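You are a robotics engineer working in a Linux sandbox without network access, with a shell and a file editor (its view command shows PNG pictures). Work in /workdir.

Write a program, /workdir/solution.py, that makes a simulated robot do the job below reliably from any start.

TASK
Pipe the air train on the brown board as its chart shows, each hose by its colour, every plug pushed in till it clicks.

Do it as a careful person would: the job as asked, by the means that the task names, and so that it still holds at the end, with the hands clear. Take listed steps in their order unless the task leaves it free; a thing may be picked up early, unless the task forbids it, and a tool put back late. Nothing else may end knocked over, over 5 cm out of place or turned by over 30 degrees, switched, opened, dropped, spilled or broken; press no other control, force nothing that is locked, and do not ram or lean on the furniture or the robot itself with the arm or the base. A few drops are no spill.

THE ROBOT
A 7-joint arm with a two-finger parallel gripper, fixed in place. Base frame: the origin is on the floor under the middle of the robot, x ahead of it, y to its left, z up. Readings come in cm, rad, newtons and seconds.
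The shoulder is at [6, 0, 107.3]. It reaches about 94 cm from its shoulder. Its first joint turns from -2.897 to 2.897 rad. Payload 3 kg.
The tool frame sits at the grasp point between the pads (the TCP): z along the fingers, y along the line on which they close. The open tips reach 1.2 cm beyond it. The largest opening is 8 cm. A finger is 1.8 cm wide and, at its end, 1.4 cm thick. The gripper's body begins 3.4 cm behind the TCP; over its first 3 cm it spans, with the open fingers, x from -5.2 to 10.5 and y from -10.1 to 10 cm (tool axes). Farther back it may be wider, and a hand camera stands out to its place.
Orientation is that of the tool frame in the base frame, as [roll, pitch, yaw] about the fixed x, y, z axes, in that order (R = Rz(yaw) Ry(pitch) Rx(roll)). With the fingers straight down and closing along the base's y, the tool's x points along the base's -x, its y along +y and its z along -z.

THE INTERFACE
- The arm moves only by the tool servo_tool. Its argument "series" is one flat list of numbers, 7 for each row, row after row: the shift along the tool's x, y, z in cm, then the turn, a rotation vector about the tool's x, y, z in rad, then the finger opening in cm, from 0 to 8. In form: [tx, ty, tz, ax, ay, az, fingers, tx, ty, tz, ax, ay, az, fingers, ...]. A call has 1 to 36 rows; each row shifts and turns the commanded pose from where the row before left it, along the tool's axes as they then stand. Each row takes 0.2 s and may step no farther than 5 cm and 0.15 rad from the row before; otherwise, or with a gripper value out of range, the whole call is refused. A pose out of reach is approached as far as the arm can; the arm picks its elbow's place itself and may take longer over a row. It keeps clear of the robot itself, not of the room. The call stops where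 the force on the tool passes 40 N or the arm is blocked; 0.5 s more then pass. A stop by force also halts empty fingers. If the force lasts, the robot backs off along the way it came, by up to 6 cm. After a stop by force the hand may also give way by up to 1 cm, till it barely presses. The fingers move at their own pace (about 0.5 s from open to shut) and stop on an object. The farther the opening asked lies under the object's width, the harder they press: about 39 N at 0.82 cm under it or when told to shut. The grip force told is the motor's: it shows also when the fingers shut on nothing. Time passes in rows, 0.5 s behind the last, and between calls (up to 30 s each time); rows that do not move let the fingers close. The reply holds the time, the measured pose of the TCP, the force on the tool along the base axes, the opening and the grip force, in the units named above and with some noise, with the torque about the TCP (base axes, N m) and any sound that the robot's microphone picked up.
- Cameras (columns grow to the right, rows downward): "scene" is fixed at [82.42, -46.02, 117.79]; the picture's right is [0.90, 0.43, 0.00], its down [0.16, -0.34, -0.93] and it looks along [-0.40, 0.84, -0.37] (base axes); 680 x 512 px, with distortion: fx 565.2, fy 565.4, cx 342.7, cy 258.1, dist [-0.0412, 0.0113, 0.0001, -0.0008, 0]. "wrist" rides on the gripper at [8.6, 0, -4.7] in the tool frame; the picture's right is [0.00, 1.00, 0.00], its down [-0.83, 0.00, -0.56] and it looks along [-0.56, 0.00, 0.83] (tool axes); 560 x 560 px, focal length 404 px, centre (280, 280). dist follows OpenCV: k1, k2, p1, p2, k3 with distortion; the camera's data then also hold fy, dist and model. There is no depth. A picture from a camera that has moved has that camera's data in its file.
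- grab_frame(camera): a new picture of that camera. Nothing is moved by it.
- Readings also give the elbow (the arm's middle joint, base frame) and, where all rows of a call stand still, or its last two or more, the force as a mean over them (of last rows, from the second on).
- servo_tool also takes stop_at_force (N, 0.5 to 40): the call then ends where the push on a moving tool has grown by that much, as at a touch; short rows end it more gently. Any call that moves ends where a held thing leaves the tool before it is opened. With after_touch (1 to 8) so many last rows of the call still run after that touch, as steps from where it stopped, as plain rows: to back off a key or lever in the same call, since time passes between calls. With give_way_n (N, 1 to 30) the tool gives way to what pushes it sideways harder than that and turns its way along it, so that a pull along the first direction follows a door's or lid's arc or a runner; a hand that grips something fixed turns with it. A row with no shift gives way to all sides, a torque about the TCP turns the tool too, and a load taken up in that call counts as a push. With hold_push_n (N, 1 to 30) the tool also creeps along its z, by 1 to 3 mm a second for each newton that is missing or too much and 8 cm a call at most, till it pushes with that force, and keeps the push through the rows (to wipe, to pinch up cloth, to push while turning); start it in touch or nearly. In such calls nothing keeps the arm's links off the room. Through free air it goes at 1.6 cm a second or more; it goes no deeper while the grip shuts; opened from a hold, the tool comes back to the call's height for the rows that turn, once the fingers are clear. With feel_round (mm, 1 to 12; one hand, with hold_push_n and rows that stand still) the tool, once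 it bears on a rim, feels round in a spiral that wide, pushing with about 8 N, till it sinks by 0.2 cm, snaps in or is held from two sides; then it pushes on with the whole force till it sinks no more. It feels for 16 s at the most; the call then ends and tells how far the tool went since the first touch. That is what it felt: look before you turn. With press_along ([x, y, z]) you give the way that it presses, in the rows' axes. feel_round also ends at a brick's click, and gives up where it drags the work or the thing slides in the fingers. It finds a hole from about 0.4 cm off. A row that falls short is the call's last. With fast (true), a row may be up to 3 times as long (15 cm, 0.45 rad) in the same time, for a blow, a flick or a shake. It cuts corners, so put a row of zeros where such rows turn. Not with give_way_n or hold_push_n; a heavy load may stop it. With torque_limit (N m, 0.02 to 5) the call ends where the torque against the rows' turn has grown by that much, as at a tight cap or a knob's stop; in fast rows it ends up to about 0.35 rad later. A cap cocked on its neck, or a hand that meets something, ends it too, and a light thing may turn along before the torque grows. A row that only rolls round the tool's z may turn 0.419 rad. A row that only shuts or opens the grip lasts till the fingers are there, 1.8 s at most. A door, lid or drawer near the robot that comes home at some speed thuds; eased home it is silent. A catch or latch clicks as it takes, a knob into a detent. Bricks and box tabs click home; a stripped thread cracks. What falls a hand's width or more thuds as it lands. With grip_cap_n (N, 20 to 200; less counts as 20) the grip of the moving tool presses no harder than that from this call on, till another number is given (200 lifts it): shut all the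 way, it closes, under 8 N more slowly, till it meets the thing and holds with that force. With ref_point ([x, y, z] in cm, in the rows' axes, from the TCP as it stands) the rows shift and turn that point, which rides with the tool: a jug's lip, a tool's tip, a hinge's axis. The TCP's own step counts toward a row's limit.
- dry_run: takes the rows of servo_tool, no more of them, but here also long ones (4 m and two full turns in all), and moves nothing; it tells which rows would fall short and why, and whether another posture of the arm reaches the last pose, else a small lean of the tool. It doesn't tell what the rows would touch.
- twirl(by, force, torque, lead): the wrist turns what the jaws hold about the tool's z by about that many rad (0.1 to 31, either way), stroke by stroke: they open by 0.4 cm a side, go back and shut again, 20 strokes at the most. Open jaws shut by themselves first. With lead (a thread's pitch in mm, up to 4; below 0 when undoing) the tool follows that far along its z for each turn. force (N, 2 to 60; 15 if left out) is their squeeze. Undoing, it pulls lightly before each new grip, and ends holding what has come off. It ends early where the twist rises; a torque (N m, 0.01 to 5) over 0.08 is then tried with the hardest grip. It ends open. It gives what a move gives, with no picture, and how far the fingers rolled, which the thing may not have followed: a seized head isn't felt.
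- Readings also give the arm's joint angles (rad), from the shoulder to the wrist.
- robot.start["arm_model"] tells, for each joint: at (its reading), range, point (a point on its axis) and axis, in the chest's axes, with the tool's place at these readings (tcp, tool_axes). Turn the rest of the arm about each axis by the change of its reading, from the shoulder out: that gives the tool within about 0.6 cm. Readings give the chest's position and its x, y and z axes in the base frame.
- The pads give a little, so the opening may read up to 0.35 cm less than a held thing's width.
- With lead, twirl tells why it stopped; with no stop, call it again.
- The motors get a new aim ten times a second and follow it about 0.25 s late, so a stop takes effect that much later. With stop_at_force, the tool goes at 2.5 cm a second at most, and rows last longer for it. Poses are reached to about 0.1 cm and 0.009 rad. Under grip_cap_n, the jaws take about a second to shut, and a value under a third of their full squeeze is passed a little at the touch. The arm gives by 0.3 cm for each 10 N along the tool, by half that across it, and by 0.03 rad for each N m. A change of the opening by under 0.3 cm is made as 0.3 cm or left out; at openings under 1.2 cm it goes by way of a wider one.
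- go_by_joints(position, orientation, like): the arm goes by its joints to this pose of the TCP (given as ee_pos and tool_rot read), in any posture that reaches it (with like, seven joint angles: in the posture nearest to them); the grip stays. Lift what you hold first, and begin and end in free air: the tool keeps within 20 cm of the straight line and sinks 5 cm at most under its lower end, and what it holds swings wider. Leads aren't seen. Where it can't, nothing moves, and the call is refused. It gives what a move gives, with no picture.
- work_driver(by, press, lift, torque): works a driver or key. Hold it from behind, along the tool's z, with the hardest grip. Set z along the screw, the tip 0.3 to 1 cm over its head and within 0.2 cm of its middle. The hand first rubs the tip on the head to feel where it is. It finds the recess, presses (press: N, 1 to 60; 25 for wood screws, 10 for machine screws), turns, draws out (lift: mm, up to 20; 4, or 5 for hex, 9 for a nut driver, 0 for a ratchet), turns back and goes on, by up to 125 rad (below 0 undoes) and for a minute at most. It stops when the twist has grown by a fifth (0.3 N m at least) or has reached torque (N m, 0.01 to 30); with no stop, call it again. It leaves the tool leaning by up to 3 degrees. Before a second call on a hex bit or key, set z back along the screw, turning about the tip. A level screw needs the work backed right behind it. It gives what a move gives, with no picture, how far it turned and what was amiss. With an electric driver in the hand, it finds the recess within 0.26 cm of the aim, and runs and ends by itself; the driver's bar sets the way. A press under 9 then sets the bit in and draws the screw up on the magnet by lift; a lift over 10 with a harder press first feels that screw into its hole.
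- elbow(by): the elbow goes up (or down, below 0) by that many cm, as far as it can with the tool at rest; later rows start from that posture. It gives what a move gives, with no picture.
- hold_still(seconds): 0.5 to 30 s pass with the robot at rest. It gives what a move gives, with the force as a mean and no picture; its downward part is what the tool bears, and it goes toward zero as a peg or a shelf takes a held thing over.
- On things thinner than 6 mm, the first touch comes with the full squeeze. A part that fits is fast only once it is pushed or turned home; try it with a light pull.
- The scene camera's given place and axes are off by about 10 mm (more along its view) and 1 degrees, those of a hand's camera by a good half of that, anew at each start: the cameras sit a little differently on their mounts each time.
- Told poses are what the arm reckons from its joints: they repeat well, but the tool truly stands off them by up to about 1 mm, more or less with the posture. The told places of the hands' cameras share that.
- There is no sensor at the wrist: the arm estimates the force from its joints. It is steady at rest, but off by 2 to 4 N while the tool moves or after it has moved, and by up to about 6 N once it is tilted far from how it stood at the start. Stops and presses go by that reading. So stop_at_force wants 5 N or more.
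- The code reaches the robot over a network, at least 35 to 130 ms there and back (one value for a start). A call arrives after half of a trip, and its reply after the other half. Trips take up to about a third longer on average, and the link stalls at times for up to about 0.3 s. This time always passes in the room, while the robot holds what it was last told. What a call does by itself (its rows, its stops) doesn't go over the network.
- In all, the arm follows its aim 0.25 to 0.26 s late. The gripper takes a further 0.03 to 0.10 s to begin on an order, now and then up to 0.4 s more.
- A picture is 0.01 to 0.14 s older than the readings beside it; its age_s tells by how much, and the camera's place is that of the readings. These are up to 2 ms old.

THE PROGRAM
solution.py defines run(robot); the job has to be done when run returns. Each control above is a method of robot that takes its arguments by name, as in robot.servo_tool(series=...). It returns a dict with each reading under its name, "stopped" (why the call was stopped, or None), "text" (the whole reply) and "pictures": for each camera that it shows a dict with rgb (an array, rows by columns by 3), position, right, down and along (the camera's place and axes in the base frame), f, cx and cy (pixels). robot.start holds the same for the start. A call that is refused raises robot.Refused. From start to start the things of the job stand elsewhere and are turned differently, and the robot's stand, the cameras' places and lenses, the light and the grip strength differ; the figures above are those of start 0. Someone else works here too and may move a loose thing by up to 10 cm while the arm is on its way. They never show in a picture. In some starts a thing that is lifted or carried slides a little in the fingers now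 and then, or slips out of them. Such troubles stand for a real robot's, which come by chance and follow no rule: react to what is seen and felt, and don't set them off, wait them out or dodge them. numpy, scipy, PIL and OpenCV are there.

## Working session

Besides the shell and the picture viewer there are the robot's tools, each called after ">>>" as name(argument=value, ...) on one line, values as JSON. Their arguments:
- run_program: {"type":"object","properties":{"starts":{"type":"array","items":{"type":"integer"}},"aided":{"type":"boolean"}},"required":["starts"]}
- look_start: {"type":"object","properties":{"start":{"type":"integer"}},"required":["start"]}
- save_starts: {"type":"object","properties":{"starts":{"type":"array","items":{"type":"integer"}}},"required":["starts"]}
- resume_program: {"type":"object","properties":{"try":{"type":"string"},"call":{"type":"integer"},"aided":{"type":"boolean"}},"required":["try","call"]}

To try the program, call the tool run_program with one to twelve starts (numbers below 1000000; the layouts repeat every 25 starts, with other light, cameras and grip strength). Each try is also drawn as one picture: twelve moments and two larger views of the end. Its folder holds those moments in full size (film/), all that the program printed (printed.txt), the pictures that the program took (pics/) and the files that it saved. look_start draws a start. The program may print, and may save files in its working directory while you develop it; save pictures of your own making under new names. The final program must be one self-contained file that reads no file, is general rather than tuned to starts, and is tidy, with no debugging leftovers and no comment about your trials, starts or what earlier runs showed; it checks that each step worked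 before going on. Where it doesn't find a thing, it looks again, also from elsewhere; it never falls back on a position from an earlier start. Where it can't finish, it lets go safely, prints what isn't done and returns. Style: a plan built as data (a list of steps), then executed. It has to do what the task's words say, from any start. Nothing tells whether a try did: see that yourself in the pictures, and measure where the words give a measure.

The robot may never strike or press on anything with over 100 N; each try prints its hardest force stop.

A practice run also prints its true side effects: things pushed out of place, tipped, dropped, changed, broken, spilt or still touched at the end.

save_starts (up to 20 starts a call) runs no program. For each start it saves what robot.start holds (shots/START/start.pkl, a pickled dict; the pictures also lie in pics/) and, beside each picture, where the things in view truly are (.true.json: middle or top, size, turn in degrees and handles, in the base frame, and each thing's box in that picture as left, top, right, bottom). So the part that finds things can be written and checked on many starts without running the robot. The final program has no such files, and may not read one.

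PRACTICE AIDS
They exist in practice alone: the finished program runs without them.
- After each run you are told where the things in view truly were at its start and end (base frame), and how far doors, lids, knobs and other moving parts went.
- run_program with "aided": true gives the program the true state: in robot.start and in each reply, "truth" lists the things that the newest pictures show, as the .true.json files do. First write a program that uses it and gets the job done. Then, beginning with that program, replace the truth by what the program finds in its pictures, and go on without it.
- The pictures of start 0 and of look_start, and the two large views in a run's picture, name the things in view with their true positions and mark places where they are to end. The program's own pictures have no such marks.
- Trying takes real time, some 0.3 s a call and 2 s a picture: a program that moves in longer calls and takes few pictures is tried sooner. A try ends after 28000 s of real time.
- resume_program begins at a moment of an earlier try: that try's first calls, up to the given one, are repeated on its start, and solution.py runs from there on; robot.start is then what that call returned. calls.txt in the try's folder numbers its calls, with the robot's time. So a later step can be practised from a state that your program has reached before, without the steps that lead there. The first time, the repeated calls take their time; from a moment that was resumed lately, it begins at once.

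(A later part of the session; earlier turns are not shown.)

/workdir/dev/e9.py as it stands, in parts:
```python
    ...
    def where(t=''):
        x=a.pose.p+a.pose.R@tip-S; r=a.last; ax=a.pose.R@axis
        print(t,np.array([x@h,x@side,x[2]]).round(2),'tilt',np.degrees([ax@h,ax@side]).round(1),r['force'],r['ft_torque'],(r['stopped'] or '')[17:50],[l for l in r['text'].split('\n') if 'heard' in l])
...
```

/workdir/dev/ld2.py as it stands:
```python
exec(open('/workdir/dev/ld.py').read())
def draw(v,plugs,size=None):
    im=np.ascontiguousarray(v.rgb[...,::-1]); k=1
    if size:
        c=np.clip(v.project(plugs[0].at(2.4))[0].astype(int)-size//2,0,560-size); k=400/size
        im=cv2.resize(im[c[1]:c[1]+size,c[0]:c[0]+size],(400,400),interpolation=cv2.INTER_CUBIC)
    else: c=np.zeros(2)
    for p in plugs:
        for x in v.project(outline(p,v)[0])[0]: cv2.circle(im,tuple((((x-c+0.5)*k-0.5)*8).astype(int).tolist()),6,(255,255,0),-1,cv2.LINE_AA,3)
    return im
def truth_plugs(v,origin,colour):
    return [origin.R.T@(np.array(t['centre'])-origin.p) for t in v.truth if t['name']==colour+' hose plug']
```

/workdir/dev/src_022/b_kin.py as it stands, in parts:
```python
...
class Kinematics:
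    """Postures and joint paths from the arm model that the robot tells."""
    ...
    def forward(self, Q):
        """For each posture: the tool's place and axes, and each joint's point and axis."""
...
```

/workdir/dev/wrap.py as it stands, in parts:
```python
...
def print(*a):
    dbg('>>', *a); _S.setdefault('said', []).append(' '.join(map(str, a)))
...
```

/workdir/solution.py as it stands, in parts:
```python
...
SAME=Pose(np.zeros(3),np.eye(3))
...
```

```bash
cd /workdir; cat runs/023_start12/dbg.txt
```

```text
ooo... [-1.24  0.2   1.07  2.69  0.88 -0.29 -0.94]
oooooo [-0.7   0.04  0.37  2.91  0.07 -0.37 -0.12]
....xx [-2.45  1.26  1.92  2.89 -1.6   1.01  0.97]
ooo... [-1.9   0.6   1.34  2.78 -0.1  -0.27 -0.86]
....xx [-2.44  1.28  1.85  2.84 -1.54  0.92  0.65]
...... [-1.94 -0.19  1.69  2.44 -0.29  0.7   1.92]
..oooo [-2.    0.59  1.26  2.77 -0.74 -0.18 -0.38]
...... [-1.94  0.12  1.52  2.85 -0.08 -0.24 -0.15]
...... [-1.39 -0.03  1.19  2.65  1.38  0.12 -1.51]
...... [-2.01  0.41  1.64  2.8   0.54 -0.16 -1.11]
o..... [-0.91 -0.04  0.73  2.7   1.15  0.05 -1.21]
...... [-0.59 -0.51  0.2   2.87  1.37  0.54 -1.79]
...... [-0.86 -0.34  0.61  2.77  1.61  0.36 -1.7 ]
...xxx [-2.23  1.15  1.71  2.9  -1.91  1.22  1.71]
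....xx [-2.3   0.56  1.79  2.84 -2.04  0.66  1.71]
..xxxx [-2.67  1.02  1.72  2.94 -1.58  0.3   0.36]
..xxxx [-2.68  1.03  1.79  2.94 -1.8   0.39  0.75]
....xx [-2.7   0.82  2.23  2.93 -1.56  0.44  0.84]
....xx [-0.97 -0.69  1.01  2.98 -0.69  0.5   1.74]
ooo... [-2.01  0.26  1.27  2.6  -2.13 -0.24  1.4 ]
...... [-1.5  -0.36  1.13  2.98 -0.52 -0.24  0.89]
oo.xxx [-1.36 -0.4   0.87  2.98 -1.09 -0.19  1.3 ]
..xxxx [-2.33  0.78  1.59  2.94 -1.34  0.81 -0.96]
...... [-1.43 -0.29  1.28  2.91  0.31  0.58 -1.95]
....xx [-2.4   1.03  1.76  2.88 -1.11  1.13 -1.94]
..xxxx [-2.55  1.    1.47  2.98 -1.45  0.64 -2.03]
...xxx [-2.7   1.32  1.84  2.98 -1.03  0.85 -2.44]
..xxxx [-2.68  1.36  1.7   2.98 -1.26  0.91 -2.95]
....xx [-2.43  0.71  1.82  2.84 -1.4   0.58  0.72]
....xx [-2.06  1.35  1.61  2.89 -2.24  1.55  1.83]
...... [-2.04 -0.06  1.45  2.71 -1.89 -0.1  -0.45]
ooooxx [-2.05  0.    1.36  2.85 -1.25 -0.24  0.16]
....xx [-1.22 -0.5   0.91  2.97 -0.65 -0.02  1.21]
...... [-1.07 -0.56  0.56  2.89 -1.83 -0.12 -0.33]
...xxx [-1.26 -0.5   0.87  2.98 -0.81 -0.15  0.3 ]
....xx [-1.15 -0.51  0.71  2.98 -1.25 -0.08  0.68]
...... [-0.82 -0.54  0.25  2.89 -2.02 -0.11 -0.94]
.....x [-1.07 -0.48  0.56  2.98 -1.26 -0.11  0.33]
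...... [-0.81 -0.59  0.23  2.98 -1.62 -0.07  0.76]
...... [-0.73 -0.29  0.77  2.79 -1.27  0.95 -3.59]
....xx [-2.59  1.31  1.83  2.89 -1.23  0.84 -0.06]
.....o [-1.31 -0.4   1.05  2.82 -2.    0.21 -3.5 ]
...... [-1.41 -0.69  1.55  2.95  0.49  0.12  1.05]
.ooxxx [-1.54 -0.59  1.25  2.98 -0.72 -0.23  1.36]
ooooo. [ 1.47  0.51 -1.53  2.67  2.74  0.2  -1.99]
...... [-2.1   0.49  1.86  2.82  1.27 -0.24 -1.45]
...... [-1.21 -0.3   0.99  2.78  1.74  0.38 -1.92]
....xx [ 0.53 -0.48 -1.32  2.9  -1.31  0.06  0.41]
...... [-1.92 -0.22  1.5   2.63 -2.4  -0.07 -1.06]
....xx [-2.16  0.24  1.38  2.86 -1.17 -0.24 -0.56]
....xx [-2.43  0.18  1.71  2.92 -0.98 -0.24  0.04]
..xxxx [-2.7   0.62  1.83  2.98 -1.21  0.13  0.09]
...... [-2.16  0.23  1.43  2.73 -1.7  -0.1  -0.84]
```

```bash
cd /workdir; cat > tmp/a10.py <<'EOF'
exec(open('/workdir/dev/rp.py').read())
np.set_printoptions(precision=2,suppress=True,linewidth=200)
from scipy.optimize import minimize
K=Kinematics(pickle.load(open('/workdir/shots/12/start.pkl','rb')),SAME)
rows,F=pickle.load(open('/workdir/tmp/ref.pkl','rb'))
Q=[];Y=[]
for l in open('/workdir/runs/023_start12/dbg.txt'):
    s=l[:6]; q=np.array(l[8:-2].split(),float); q4=q[3]
    for c,v in zip(s,(q4-0.35,q4-0.2,q4-0.1,q4-0.05,q4,min(q4+0.07,2.99))):
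        q=q.copy(); q[3]=v
        if c in '.x': Q.append(q); Y.append(c=='.')
n0=len(Q)
for r in rows:
    if r[3] and r[2][3]>2.6: Q.append(r[2]); Y.append(True)
Q=np.array(Q);Y=np.array(Y); p,R,P,A=K.forward(Q)
def dist(x,P,A):
    c=P[:,5]+x[0]*A[:,5]+x[1]*A[:,4]; s=P[:,1]+x[2]*A[:,1]+x[3]*A[:,2]; return np.linalg.norm(c-s,axis=1)
def loss(x): d=dist(x,P,A)-x[4]; return np.logaddexp(0,-np.where(Y,1,-1)*d*3).sum()
best=min((minimize(loss,[7,0,a,0,18],method='Nelder-Mead',options=dict(maxiter=3000)) for a in (-5,0,5)),key=lambda r:r.fun); x=best.x; print(x,best.fun)
for x in (x,np.round(x)):
  d=dist(x,P,A); print(x,'accepted lowest',np.sort(d[Y])[:12],'\nrefused highest',np.sort(d[~Y])[::-1][:12])
print('rest:')
for run,q0,q,ok in rows:
    if ok: continue
    p,R,P,A=K.forward(np.linspace(q0,q,21)); d=dist(x,P,A)
    if d.min()>x[4]+0.7:
        line=np.linspace(p[0],p[-1],21); print(run,q0,q,'d %.1f sink %.1f dev %.1f'%(d.min(),min(p[0,2],p[-1,2])-p[:,2].min(),np.linalg.norm(p-line,axis=1).max()),'elbow',P[-1,3].round())
EOF
python tmp/a10.py
```

```text
[  3.81 -15.68   2.6   18.48  18.07] 60.2461342879696
[  3.81 -15.68   2.6   18.48  18.07] accepted lowest [17.37 17.52 17.83 17.85 17.88 17.95 17.99 18.1  18.1  18.11 18.13 18.21] 
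refused highest [22.08 20.94 18.55 18.3  18.28 18.25 18.24 18.24 18.21 18.21 18.2  18.17]
[  4. -16.   3.  18.  18.] accepted lowest [16.64 16.82 17.05 17.06 17.19 17.22 17.27 17.33 17.37 17.39 17.43 17.43] 
refused highest [21.94 20.78 17.68 17.46 17.43 17.39 17.37 17.35 17.35 17.33 17.32 17.27]
rest:
020_start0 [ 0.05  0.09  0.8   2.57  1.51  0.04 -1.59] [-0.16  0.2   1.07  2.69  0.88 -0.29 -0.94] d 25.6 sink 0.6 dev 1.5 elbow [ 17.   6. 137.]
020_start0 [ 0.14 -0.03  0.78  2.78  0.87 -0.05 -0.83] [ 0.47  0.04  0.37  2.91  0.07 -0.37 -0.12] d 21.6 sink 0.0 dev 1.5 elbow [ 12.   7. 139.]
020_start2 [-1.14 -0.08  1.62  2.89  0.07 -0.37  0.1 ] [-1.19  0.6   1.34  2.78 -0.1  -0.27 -0.86] d 20.5 sink 0.0 dev 1.2 elbow [ 21. -15. 132.]
020_start5 [-0.8   0.49  1.18  2.48 -0.43  0.52  1.81] [-1.08 -0.19  1.69  2.44 -0.29  0.7   1.92] d 24.6 sink 0.0 dev 3.4 elbow [ 10.  10. 138.]
022_start1 [-0.73 -0.57  1.52  2.89 -0.31 -0.23  1.11] [-1.12  0.59  1.26  2.77 -0.74 -0.18 -0.38] d 19.1 sink 0.4 dev 1.1 elbow [ 22. -14. 132.]
022_start1 [-0.73 -0.57  1.52  2.89 -0.31 -0.23  1.11] [-1.01  0.12  1.52  2.85 -0.08 -0.24 -0.15] d 19.1 sink 0.5 dev 0.6 elbow [ 15.   1. 139.]
022_start1 [-0.66 -0.09  1.42  2.86  0.42 -0.25 -0.14] [-0.49 -0.03  1.19  2.65  1.38  0.12 -1.51] d 21.8 sink 0.1 dev 2.1 elbow [ 11.   6. 139.]
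022_start1 [-0.66 -0.09  1.42  2.86  0.42 -0.25 -0.14] [-1.13  0.4   1.54  2.83  0.04 -0.18 -0.72] d 21.1 sink 1.5 dev 1.8 elbow [ 19.  -8. 136.]
022_start1 [-0.66 -0.09  1.42  2.86  0.42 -0.25 -0.14] [-1.12  0.41  1.64  2.8   0.54 -0.16 -1.11] d 21.8 sink 1.6 dev 1.8 elbow [ 19.  -7. 136.]
022_start1 [-0.66 -0.09  1.42  2.86  0.42 -0.25 -0.14] [ 0.   -0.04  0.73  2.7   1.15  0.05 -1.21] d 21.8 sink 0.0 dev 1.4 elbow [ 11.   6. 139.]
022_start1 [ 0.13 -0.6   0.85  2.98  1.02  0.03 -0.33] [ 0.25 -0.51  0.2   2.87  1.37  0.54 -1.79] d 22.2 sink 0.8 dev 1.2 elbow [ -3.  -1. 139.]
022_start1 [ 0.13 -0.6   0.85  2.98  1.02  0.03 -0.33] [ 0.03 -0.34  0.61  2.77  1.61  0.36 -1.7 ] d 22.2 sink 0.0 dev 1.0 elbow [  2.   5. 139.]
22_start10 [-0.21 -0.21  0.81  2.7  -1.92 -0.23  1.68] [-0.82  0.26  1.27  2.6  -2.13 -0.24  1.4 ] d 20.6 sink 1.6 dev 2.5 elbow [ 19.  -2. 137.]
22_start10 [-1.2  -0.32  1.36  2.82 -0.68 -0.14  0.99] [-1.07 -0.69  1.61  2.56 -2.8   0.02 -2.13] d 18.7 sink 2.6 dev 5.6 elbow [  3.  22. 131.]
22_start10 [-1.52  0.37  1.96  2.85 -0.45  0.77 -1.46] [-0.58 -0.3   1.28  2.91  0.31  0.58 -1.94] d 19.7 sink 2.7 dev 5.3 elbow [  5.  10. 138.]
22_start10 [-0.65  0.33  1.71  2.67 -1.5   0.45  1.45] [-0.28 -0.69  1.65  2.54 -2.8   0.04 -2.06] d 19.7 sink 1.8 dev 3.1 elbow [-12.  14. 131.]
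22_start10 [-0.73  0.15  1.48  2.74 -1.7  -0.04  0.1 ] [-0.64 -0.06  1.44  2.71 -1.89 -0.11 -0.45] d 18.7 sink 0.0 dev 0.1 elbow [ 10.   7. 139.]
22_start10 [ 0.96  0.15  0.5   2.44 -0.9   0.34  1.13] [ 0.96  0.08  0.49  2.54 -2.41  0.48 -2.92] d 24.1 sink 0.3 dev 1.1 elbow [  8.  10. 138.]
22_start10 [ 0.19 -0.35  1.27  2.79 -0.82  0.06  1.33] [ 0.04 -0.69  1.59  2.57 -2.8  -0.05 -1.96] d 18.9 sink 1.2 dev 4.2 elbow [-15.   8. 132.]
22_start10 [ 2.08  0.2  -0.55  2.41 -1.96  0.43 -3.29] [ 2.27  0.29 -0.61  2.51  0.43 -0.15  0.05] d 27.8 sink 2.1 dev 6.9 elbow [ -0.  15. 136.]
22_start10 [ 2.39  0.63 -0.92  1.96 -2.39 -0.2  -2.66] [ 2.18  0.4  -0.57  2.28  0.1   0.24  0.44] d 32.2 sink 0.0 dev 7.0 elbow [ -1.  18. 134.]
22_start10 [ 1.89  0.57 -0.45  1.93 -2.27 -0.24 -2.69] [ 1.57  0.46 -0.01  2.11  0.27  0.53  0.34] d 32.3 sink 0.0 dev 8.7 elbow [  6.  21. 132.]
22_start10 [ 1.36  0.63  0.09  1.86 -2.5  -0.25 -2.45] [ 0.91  0.66  0.61  2.03 -0.05  0.62  0.58] d 31.1 sink 0.0 dev 8.9 elbow [ 17.  22. 128.]
22_start10 [ 0.55  0.12  0.96  2.35 -0.8   1.55 -3.59] [ 0.68 -0.29  0.77  2.8  -1.27  0.95 -3.59] d 18.9 sink 0.0 dev 1.4 elbow [ -0.   2. 139.]
022_start4 [-0.38 -0.7   1.49  2.78  0.04  0.6   1.73] [-0.41 -0.69  1.55  2.95  0.49  0.12  1.05] d 20.9 sink 0.8 dev 1.3 elbow [ -9.  15. 132.]
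022_start4 [-0.11 -0.59  1.21  2.98  1.18 -0.04 -0.18] [ 0.   -0.52  0.72  2.89  1.81  0.32 -1.65] d 21.8 sink 0.5 dev 1.3 elbow [ -4.   5. 138.]
022_start4 [ 1.94 -0.29 -1.59  2.7   1.9   0.41 -2.63] [ 2.39  0.51 -1.53  2.67  2.74  0.2  -1.99] d 30.4 sink 0.8 dev 1.4 elbow [  0.  17. 135.]
022_start4 [-0.09 -0.58  1.21  2.98  1.19 -0.04 -0.18] [ 0.31 -0.44  0.43  2.89  1.69  0.17 -1.58] d 21.9 sink 0.0 dev 0.8 elbow [ -1.   1. 139.]
022_start4 [-0.3  -0.19  1.27  2.83  1.47 -0.23 -0.97] [-1.18  0.49  1.86  2.82  1.27 -0.24 -1.45] d 24.1 sink 3.8 dev 5.3 elbow [ 18.  -9. 136.]
022_start4 [-0.3  -0.19  1.27  2.83  1.47 -0.23 -0.97] [-0.37 -0.3   0.99  2.78  1.73  0.37 -1.92] d 24.2 sink 0.9 dev 1.6 elbow [  4.   8. 139.]
022_start4 [ 1.07 -0.28 -0.1   2.84 -1.11  0.48  0.96] [ 1.75 -0.48 -1.32  2.9  -1.31  0.06  0.41] d 20.7 sink 0.0 dev 2.0 elbow [ 16. -11. 136.]
022_start4 [-0.76  0.26  1.5   2.71 -2.04  0.   -0.37] [-0.53 -0.22  1.5   2.63 -2.4  -0.07 -1.06] d 19.6 sink 0.2 dev 0.7 elbow [  5.  10. 138.]
```

```bash
cd /workdir; dev/build.sh; wc -l dev/src/*; cat dev/src/a_base.py dev/src/b_kin.py dev/src/c_world.py
```

```text
1733 solution.py
   71 dev/src/a_base.py
  105 dev/src/b_kin.py
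   88 dev/src/c_world.py
  190 dev/src/d_view.py
  266 dev/src/e_plugs.py
  177 dev/src/f_arm.py
  115 dev/src/g_grasp.py
  175 dev/src/h_job.py
  204 dev/src/i_choose.py
  257 dev/src/j_work.py
 1648 total
"""Pipes the air train on the brown board: five hoses, each plug pushed in till it clicks.

Lengths are in cm, angles in rad. The board's frame has its origin on the table under FLOW IN:
s runs along the row of sockets to the right, d away from the robot, z up.
"""
import heapq
from collections import namedtuple
from contextlib import suppress
from functools import cached_property, lru_cache
from itertools import combinations, islice, permutations, product

import cv2
import numpy as np
from scipy.linalg import solveh_banded
from scipy.ndimage import map_coordinates
from scipy.optimize import least_squares
from scipy.sparse.csgraph import connected_components
from scipy.spatial import cKDTree
from scipy.spatial.transform import Rotation as Rot

UP = np.array([0.0, 0.0, 1.0])
TABLE = 74.0
CAMERA_AT = np.array([8.6, 0.0, -4.7])
CAMERA_TILT = np.radians(34.2)

Pose = namedtuple("Pose", "p R")


class Trouble(Exception):
    """A step did not work; its text says what was seen or felt."""


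class NoWay(Trouble):
    """The arm can't get to a pose; it has come to no harm."""


def unit(v):
    v = np.asarray(v, float)
    return v / (np.linalg.norm(v, axis=-1, keepdims=True) + 1e-12)


def turn(rotvec):
    return Rot.from_rotvec(rotvec).as_matrix()


def frame(z, x):
    """Axes with the given z, and x as near to the given one as can be."""
    z = unit(z)
    x = unit(x - z * np.dot(x, z))
    return np.column_stack([x, np.cross(z, x), z])


def inverse(pose):
    return Pose(-pose.R.T @ pose.p, pose.R.T)


def compose(a, b):
    return Pose(a.p + a.R @ b.p, a.R @ b.R)


def between(a, b, shift, angle):
    """Poses from behind a up to b, in even steps no longer than shift and angle."""
    w = Rot.from_matrix(a.R.T @ b.R).as_rotvec()
    n = max(1, int(np.ceil(max(np.linalg.norm(b.p - a.p) / shift, np.linalg.norm(w) / angle))))
    return [Pose(a.p + (b.p - a.p) * k / n, a.R @ turn(w * k / n)) for k in range(1, n + 1)]


def look_pose(target, direction, distance, top):
    """Tool pose whose camera looks at target along direction, the picture's top toward top."""
    R = frame(direction, np.asarray(top, float)) @ turn([0, CAMERA_TILT, 0])
    return Pose(target - distance * unit(direction) - R @ CAMERA_AT, R)


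# ---------------------------------------------------------------- the arm's kinematics

class Kinematics:
    """Postures and joint paths from the arm model that the robot tells."""

    def __init__(self, start, origin):
        model = start["arm_model"]
        chest = compose(inverse(origin), Pose(np.array(start["chest position"]), np.array(start["chest axes"]).T))
        self.rest = np.array(model["at"])
        self.low, self.high = np.array(model["range"]).T
        # Farther than this, the elbow would come to the mast behind the robot, or the hand to the forearm.
        self.high[0], self.low[1], self.low[5] = 2.45, -0.75, -0.3
        self.points = np.array(model["point"]) @ chest.R.T + chest.p
        self.axes = unit(model["axis"]) @ chest.R.T
        self.tcp = chest.R @ np.array(model["tcp"]) + chest.p
        self.tool = Rot.from_matrix(chest.R @ np.array(model["tool_axes"]).T).as_matrix()
        self.skew = np.array([np.cross(np.eye(3), a) for a in self.axes])
        self.shoulder, self.chest = self.points[0], chest

    def forward(self, Q):
        """For each posture: the tool's place and axes, and each joint's point and axis."""
        d = (np.atleast_2d(Q) - self.rest)[..., None, None]
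        E = np.eye(3) + np.sin(d) * self.skew + (1 - np.cos(d)) * (self.skew @ self.skew)
        R, t = np.eye(3)[None], np.zeros(3)
        P, A = np.empty((2, len(E), 7, 3))
        for i in range(7):
            P[:, i], A[:, i] = R @ self.points[i] + t, R @ self.axes[i]
            R = R @ E[:, i]
            t = P[:, i] - R @ self.points[i]
        return R @ self.tcp + t, R @ self.tool, P, A

    def margin(self, Q):
        return np.minimum(Q - self.low, self.high - Q).min(-1)

    def may_reach(self, pose, spare=0.0):
        """A quick test of whether the wrist's middle can come within the stretched arm's length."""
        flange = pose.p - 20.7 * pose.R[:, 2] - self.shoulder
        along = flange @ pose.R[:, 2]
        return np.hypot(along, np.sqrt(flange @ flange - along ** 2) - 8.8) < 71.0 - spare

    def _miss(self, Q, p, R):
        """How far the tool is off the poses (cm, rad), and how that changes with the joints."""
        p1, R1, P, A = self.forward(Q)
        error = np.c_[p1 - p, Rot.from_matrix(R1 @ np.swapaxes(R, -1, -2)).as_rotvec()]
        return error, np.concatenate([np.cross(A, p1[:, None] - P), A], 2).transpose(0, 2, 1)

    def _strain(self, Q):
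        """How far each joint stands in the zone near its stops, signed."""
        return np.maximum(Q - self.high + 0.45, 0) + np.minimum(Q - self.low - 0.45, 0)

    def postures(self, pose):
        """Different postures that reach the pose, the freest first."""
        bearing = np.arctan2(*((pose.p - self.shoulder) @ self.chest.R)[1::-1])
        seeds = [[bearing - side, 0.3 + 0.5 * side ** 2, side, 2.2, wrist, 0.9, roll]
                 for side in (0, 0.6, -0.6, 1.2, -1.2) for wrist in (0, -2, 2) for roll in (-2.6, -0.8, 1.2)]
        Q = np.clip(seeds, self.low + 0.1, self.high - 0.1)
        weight = np.array([1, 1, 1, 30, 30, 30.0])
        for k in range(45):
            error, J = self._miss(Q, pose.p, pose.R)
            error, J, strain = error * weight, J * weight[:, None], self._strain(Q)
            ease = (4.0 if k < 38 else 0.0) * (strain != 0)
            H = J.transpose(0, 2, 1) @ J + np.eye(7) * (ease + 1.0)[:, None]
            step = -np.linalg.solve(H, (np.einsum("nij,ni->nj", J, error) + ease * strain)[..., None])[..., 0]
            step /= np.maximum(1, np.abs(step).max(1, keepdims=True) / 0.4)
            Q = np.clip(Q + step, self.low + 0.06, self.high - 0.06)
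        Q = Q[np.linalg.norm(self._miss(Q, pose.p, pose.R)[0] * weight, axis=1) < 0.1]
        found = []
        for q in Q[np.argsort((self._strain(Q) ** 2).sum(1))]:
            if all(np.abs(q - other).max() > 0.45 for other in found):
                found.append(q)
        return found

    def follow(self, poses, first, last, steady):
        """A smooth joint path between two postures that keeps to the poses as well as it can.

        Unless steady, the tool may turn freely on the way. Returns the path and its cost.
        """
        n = len(poses)
        p, R = np.array([x.p for x in poses]), np.array([x.R for x in poses])
        Q = first + (last - first) * np.linspace(1 / n, 1, n)[:, None]
        weight = np.tile(np.repeat([1.0, 10.0] if steady else [0.7, 1.0], 3), (n, 1))
        weight[-1] = np.repeat([20, 200], 3)
        ease, smooth, tie = 6.0, 12.0, 100.0
        for _ in range(30):
            error, J = self._miss(Q, p, R)
            error, J, strain = error * weight, J * weight[..., None], self._strain(Q)
            steps = np.diff(np.vstack([first, Q]), axis=0)
            slope = np.einsum("nij,ni->nj", J, error) + ease * strain + smooth * steps
            slope[:-1] -= smooth * steps[1:]
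            slope[-1] += tie * (Q[-1] - last)
            stuck = ((Q <= self.low + 0.06) & (slope > 0)) | ((Q >= self.high - 0.06) & (slope < 0))
            H = J.transpose(0, 2, 1) @ J + np.eye(7) * (ease * (strain != 0) + 2 * smooth + 1e6 * stuck)[:, None]
            H[-1] += np.eye(7) * (tie - smooth)
            band = np.zeros((8, 7 * n))
            for k in range(7):
                band[k].reshape(n, 7)[:, :7 - k] = np.diagonal(H, -k, 1, 2)
            band[7, :-7] = -smooth
            step = -solveh_banded(band[:7 * n], slope.ravel(), lower=True).reshape(n, 7)
            Q = np.clip(Q + step / max(1, np.abs(step).max() / 0.3), self.low + 0.06, self.high - 0.06)
        error = self._miss(Q, p, R)[0] * weight
        steps = np.diff(np.vstack([first, Q]), axis=0)
        strain = (self._strain(Q) ** 2).sum(1)
        return Q, (error ** 2).sum() + ease * (strain.sum() + 24 * strain[-1]) + smooth * (steps ** 2).sum()


# ---------------------------------------------------------------- the workplace, in the board's frame

# Socket faces: place along the row, and height over the table.
SOCKETS = {name: np.array([s, 0.0, z]) for name, s, z in [
    ("FLOW IN", 0.0, 9.6), ("FLOW OUT", 3.8, 9.6), ("DRYER IN", 8.6, 11.1), ("DRYER OUT", 12.4, 11.1),
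    ("TRAP IN", 17.2, 9.1), ("TRAP OUT", 21.0, 9.1), ("FOAM IN", 25.8, 11.1), ("FOAM OUT", 29.6, 11.1),
    ("METER IN", 36.3, 9.1)]}
PUMP_OUTLET = np.array([-9.0, -1.5, 6.5])

# Boxes as s, d and z ranges.
HEADS = [(s - 3.6, s + 3.6, -3.2, 1.65, z - 2.2, z)
         for s, z in [(1.9, 9.6), (10.5, 11.1), (19.1, 9.1), (27.7, 11.1), (36.3, 9.1)]]
OPAQUE = HEADS + [(32.9, 39.7, -3.2, 1.65, 0, 7), (-10.3, -3.7, -3.8, 2.8, 0, 6), (0.4, 3.4, -2.2, 0.8, 0, 7.4)]
COLUMNS = [box for s in (10.5, 19.1, 27.7)
           for box in [(s - 1.8, s + 1.8, -2.6, 1.2, 0, 9), (s - 2.8, s + 2.8, -3.6, 2.2, 0, 1.9)]]
BOARD = (-11.5, 41.0, -5.5, 4.5, 0, 1.2)
CHART_STAND = (-18.0, 46.0, 7.0, 35.0, 0, 27.0)
TABLE_TOP = (-42.0, 76.0, -20.5, 30.0, -5.0, 0.0)
WALL = (-99.0, -44.0, -150.0, 99.0, -74.0, 150.0)
SOLIDS = np.array(OPAQUE + COLUMNS + [BOARD, CHART_STAND, WALL, (-99, 150, -20.5, 99, -20, 0)], float)

# A plug along its axis, from the tip: brass pin, eight-sided body, conical sleeve.
PIN_END, BODY_END, SLEEVE_END = 1.4, 3.75, 4.8
PIN_RADIUS, BODY_RADIUS, HOSE_RADIUS = 0.275, 0.775, 0.32
# A hose's length, and its bending stiffness over a plug's weight.
HOSE_LENGTH, HOSE_STIFFNESS = 37, 85.0
# With one plug upright, the hose stands as an arch, and its other plug hangs about this far aside and lower.
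HANG_ASIDE, HANG_LOWER = 5.8, 6.5


class Plug(namedtuple("Plug", "tip axis")):
    """A plug's tip, and the way that it points."""

    def at(self, back):
        return self.tip - np.multiply.outer(back, self.axis)

    def moved(self, pose):
        return Plug(pose.p + pose.R @ self.tip, pose.R @ self.axis)


def heading(yaw):
    """The level direction that is turned left by yaw from straight away from the robot."""
    return np.array([-np.sin(yaw), np.cos(yaw), 0.0])


def gap(points, boxes):
    """Distance of each point from the nearest box; below zero inside one."""
    boxes = np.reshape(boxes, (-1, 3, 2))
    out = np.abs(points[..., None, :] - boxes.mean(2)) - np.ptp(boxes, axis=2) / 2
    return (np.linalg.norm(np.maximum(out, 0), axis=-1) + np.minimum(out.max(-1), 0)).min(-1)


def lattice(box, step):
    """Points that fill a box, no farther apart than step."""
    sides = [np.linspace(a, b, int(np.ceil((b - a) / step)) + 1) for a, b in np.reshape(box, (3, 2))]
    return np.stack(np.meshgrid(*sides, indexing="ij"), -1).reshape(-1, 3)


def arch(a, b):
    """Points along a hose that stands on two upright plugs."""
    rise, t = (HOSE_LENGTH - 0.6 * np.linalg.norm(b - a)) / 1.55 * UP, np.linspace(0, 1, 30)[:, None]
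    return (1 - t) ** 3 * a + 3 * t * (1 - t) * ((1 - t) * a + t * b + rise) + t ** 3 * b


def shell(box, step):
    points = lattice(box, step)
    return points[gap(points, box) > -1e-6]


def finger_boxes(opening):
    """The two fingers in the tool's axes."""
    return [(-0.9, 0.9, *sorted([side * opening / 2, side * (opening / 2 + thick)]), z0, z1)
            for side in (-1, 1) for thick, z0, z1 in [(1.4, -0.6, 1.2), (2.0, -1.5, -0.6), (2.55, -3.4, -1.5)]]


# The gripper's body, and the camera on its stalk.
PALM_BOXES = [(-2.0, 2.0, -10.1, 10.1, -7.0, -3.4), (-3.1, 3.1, -10.1, 10.1, -10.0, -7.0),
              (-5.2, -2.7, -1.6, 1.6, -8.3, -4.6), (3.0, 7.2, -1.0, 1.0, -9.5, -7.5),
              (7.2, 9.8, -1.5, 1.5, -7.8, -4.9), (9.8, 10.5, -1.5, 1.5, -7.5, -6.0)]
WRIST_BOX = (-5.0, 5.0, -5.0, 5.0, -25.0, -10.0)
PALM = np.vstack([shell(box, 1.6) for box in PALM_BOXES])


@lru_cache
def finger_points(opening):
    return np.vstack([shell(box, 0.9) for box in finger_boxes(opening)])
```

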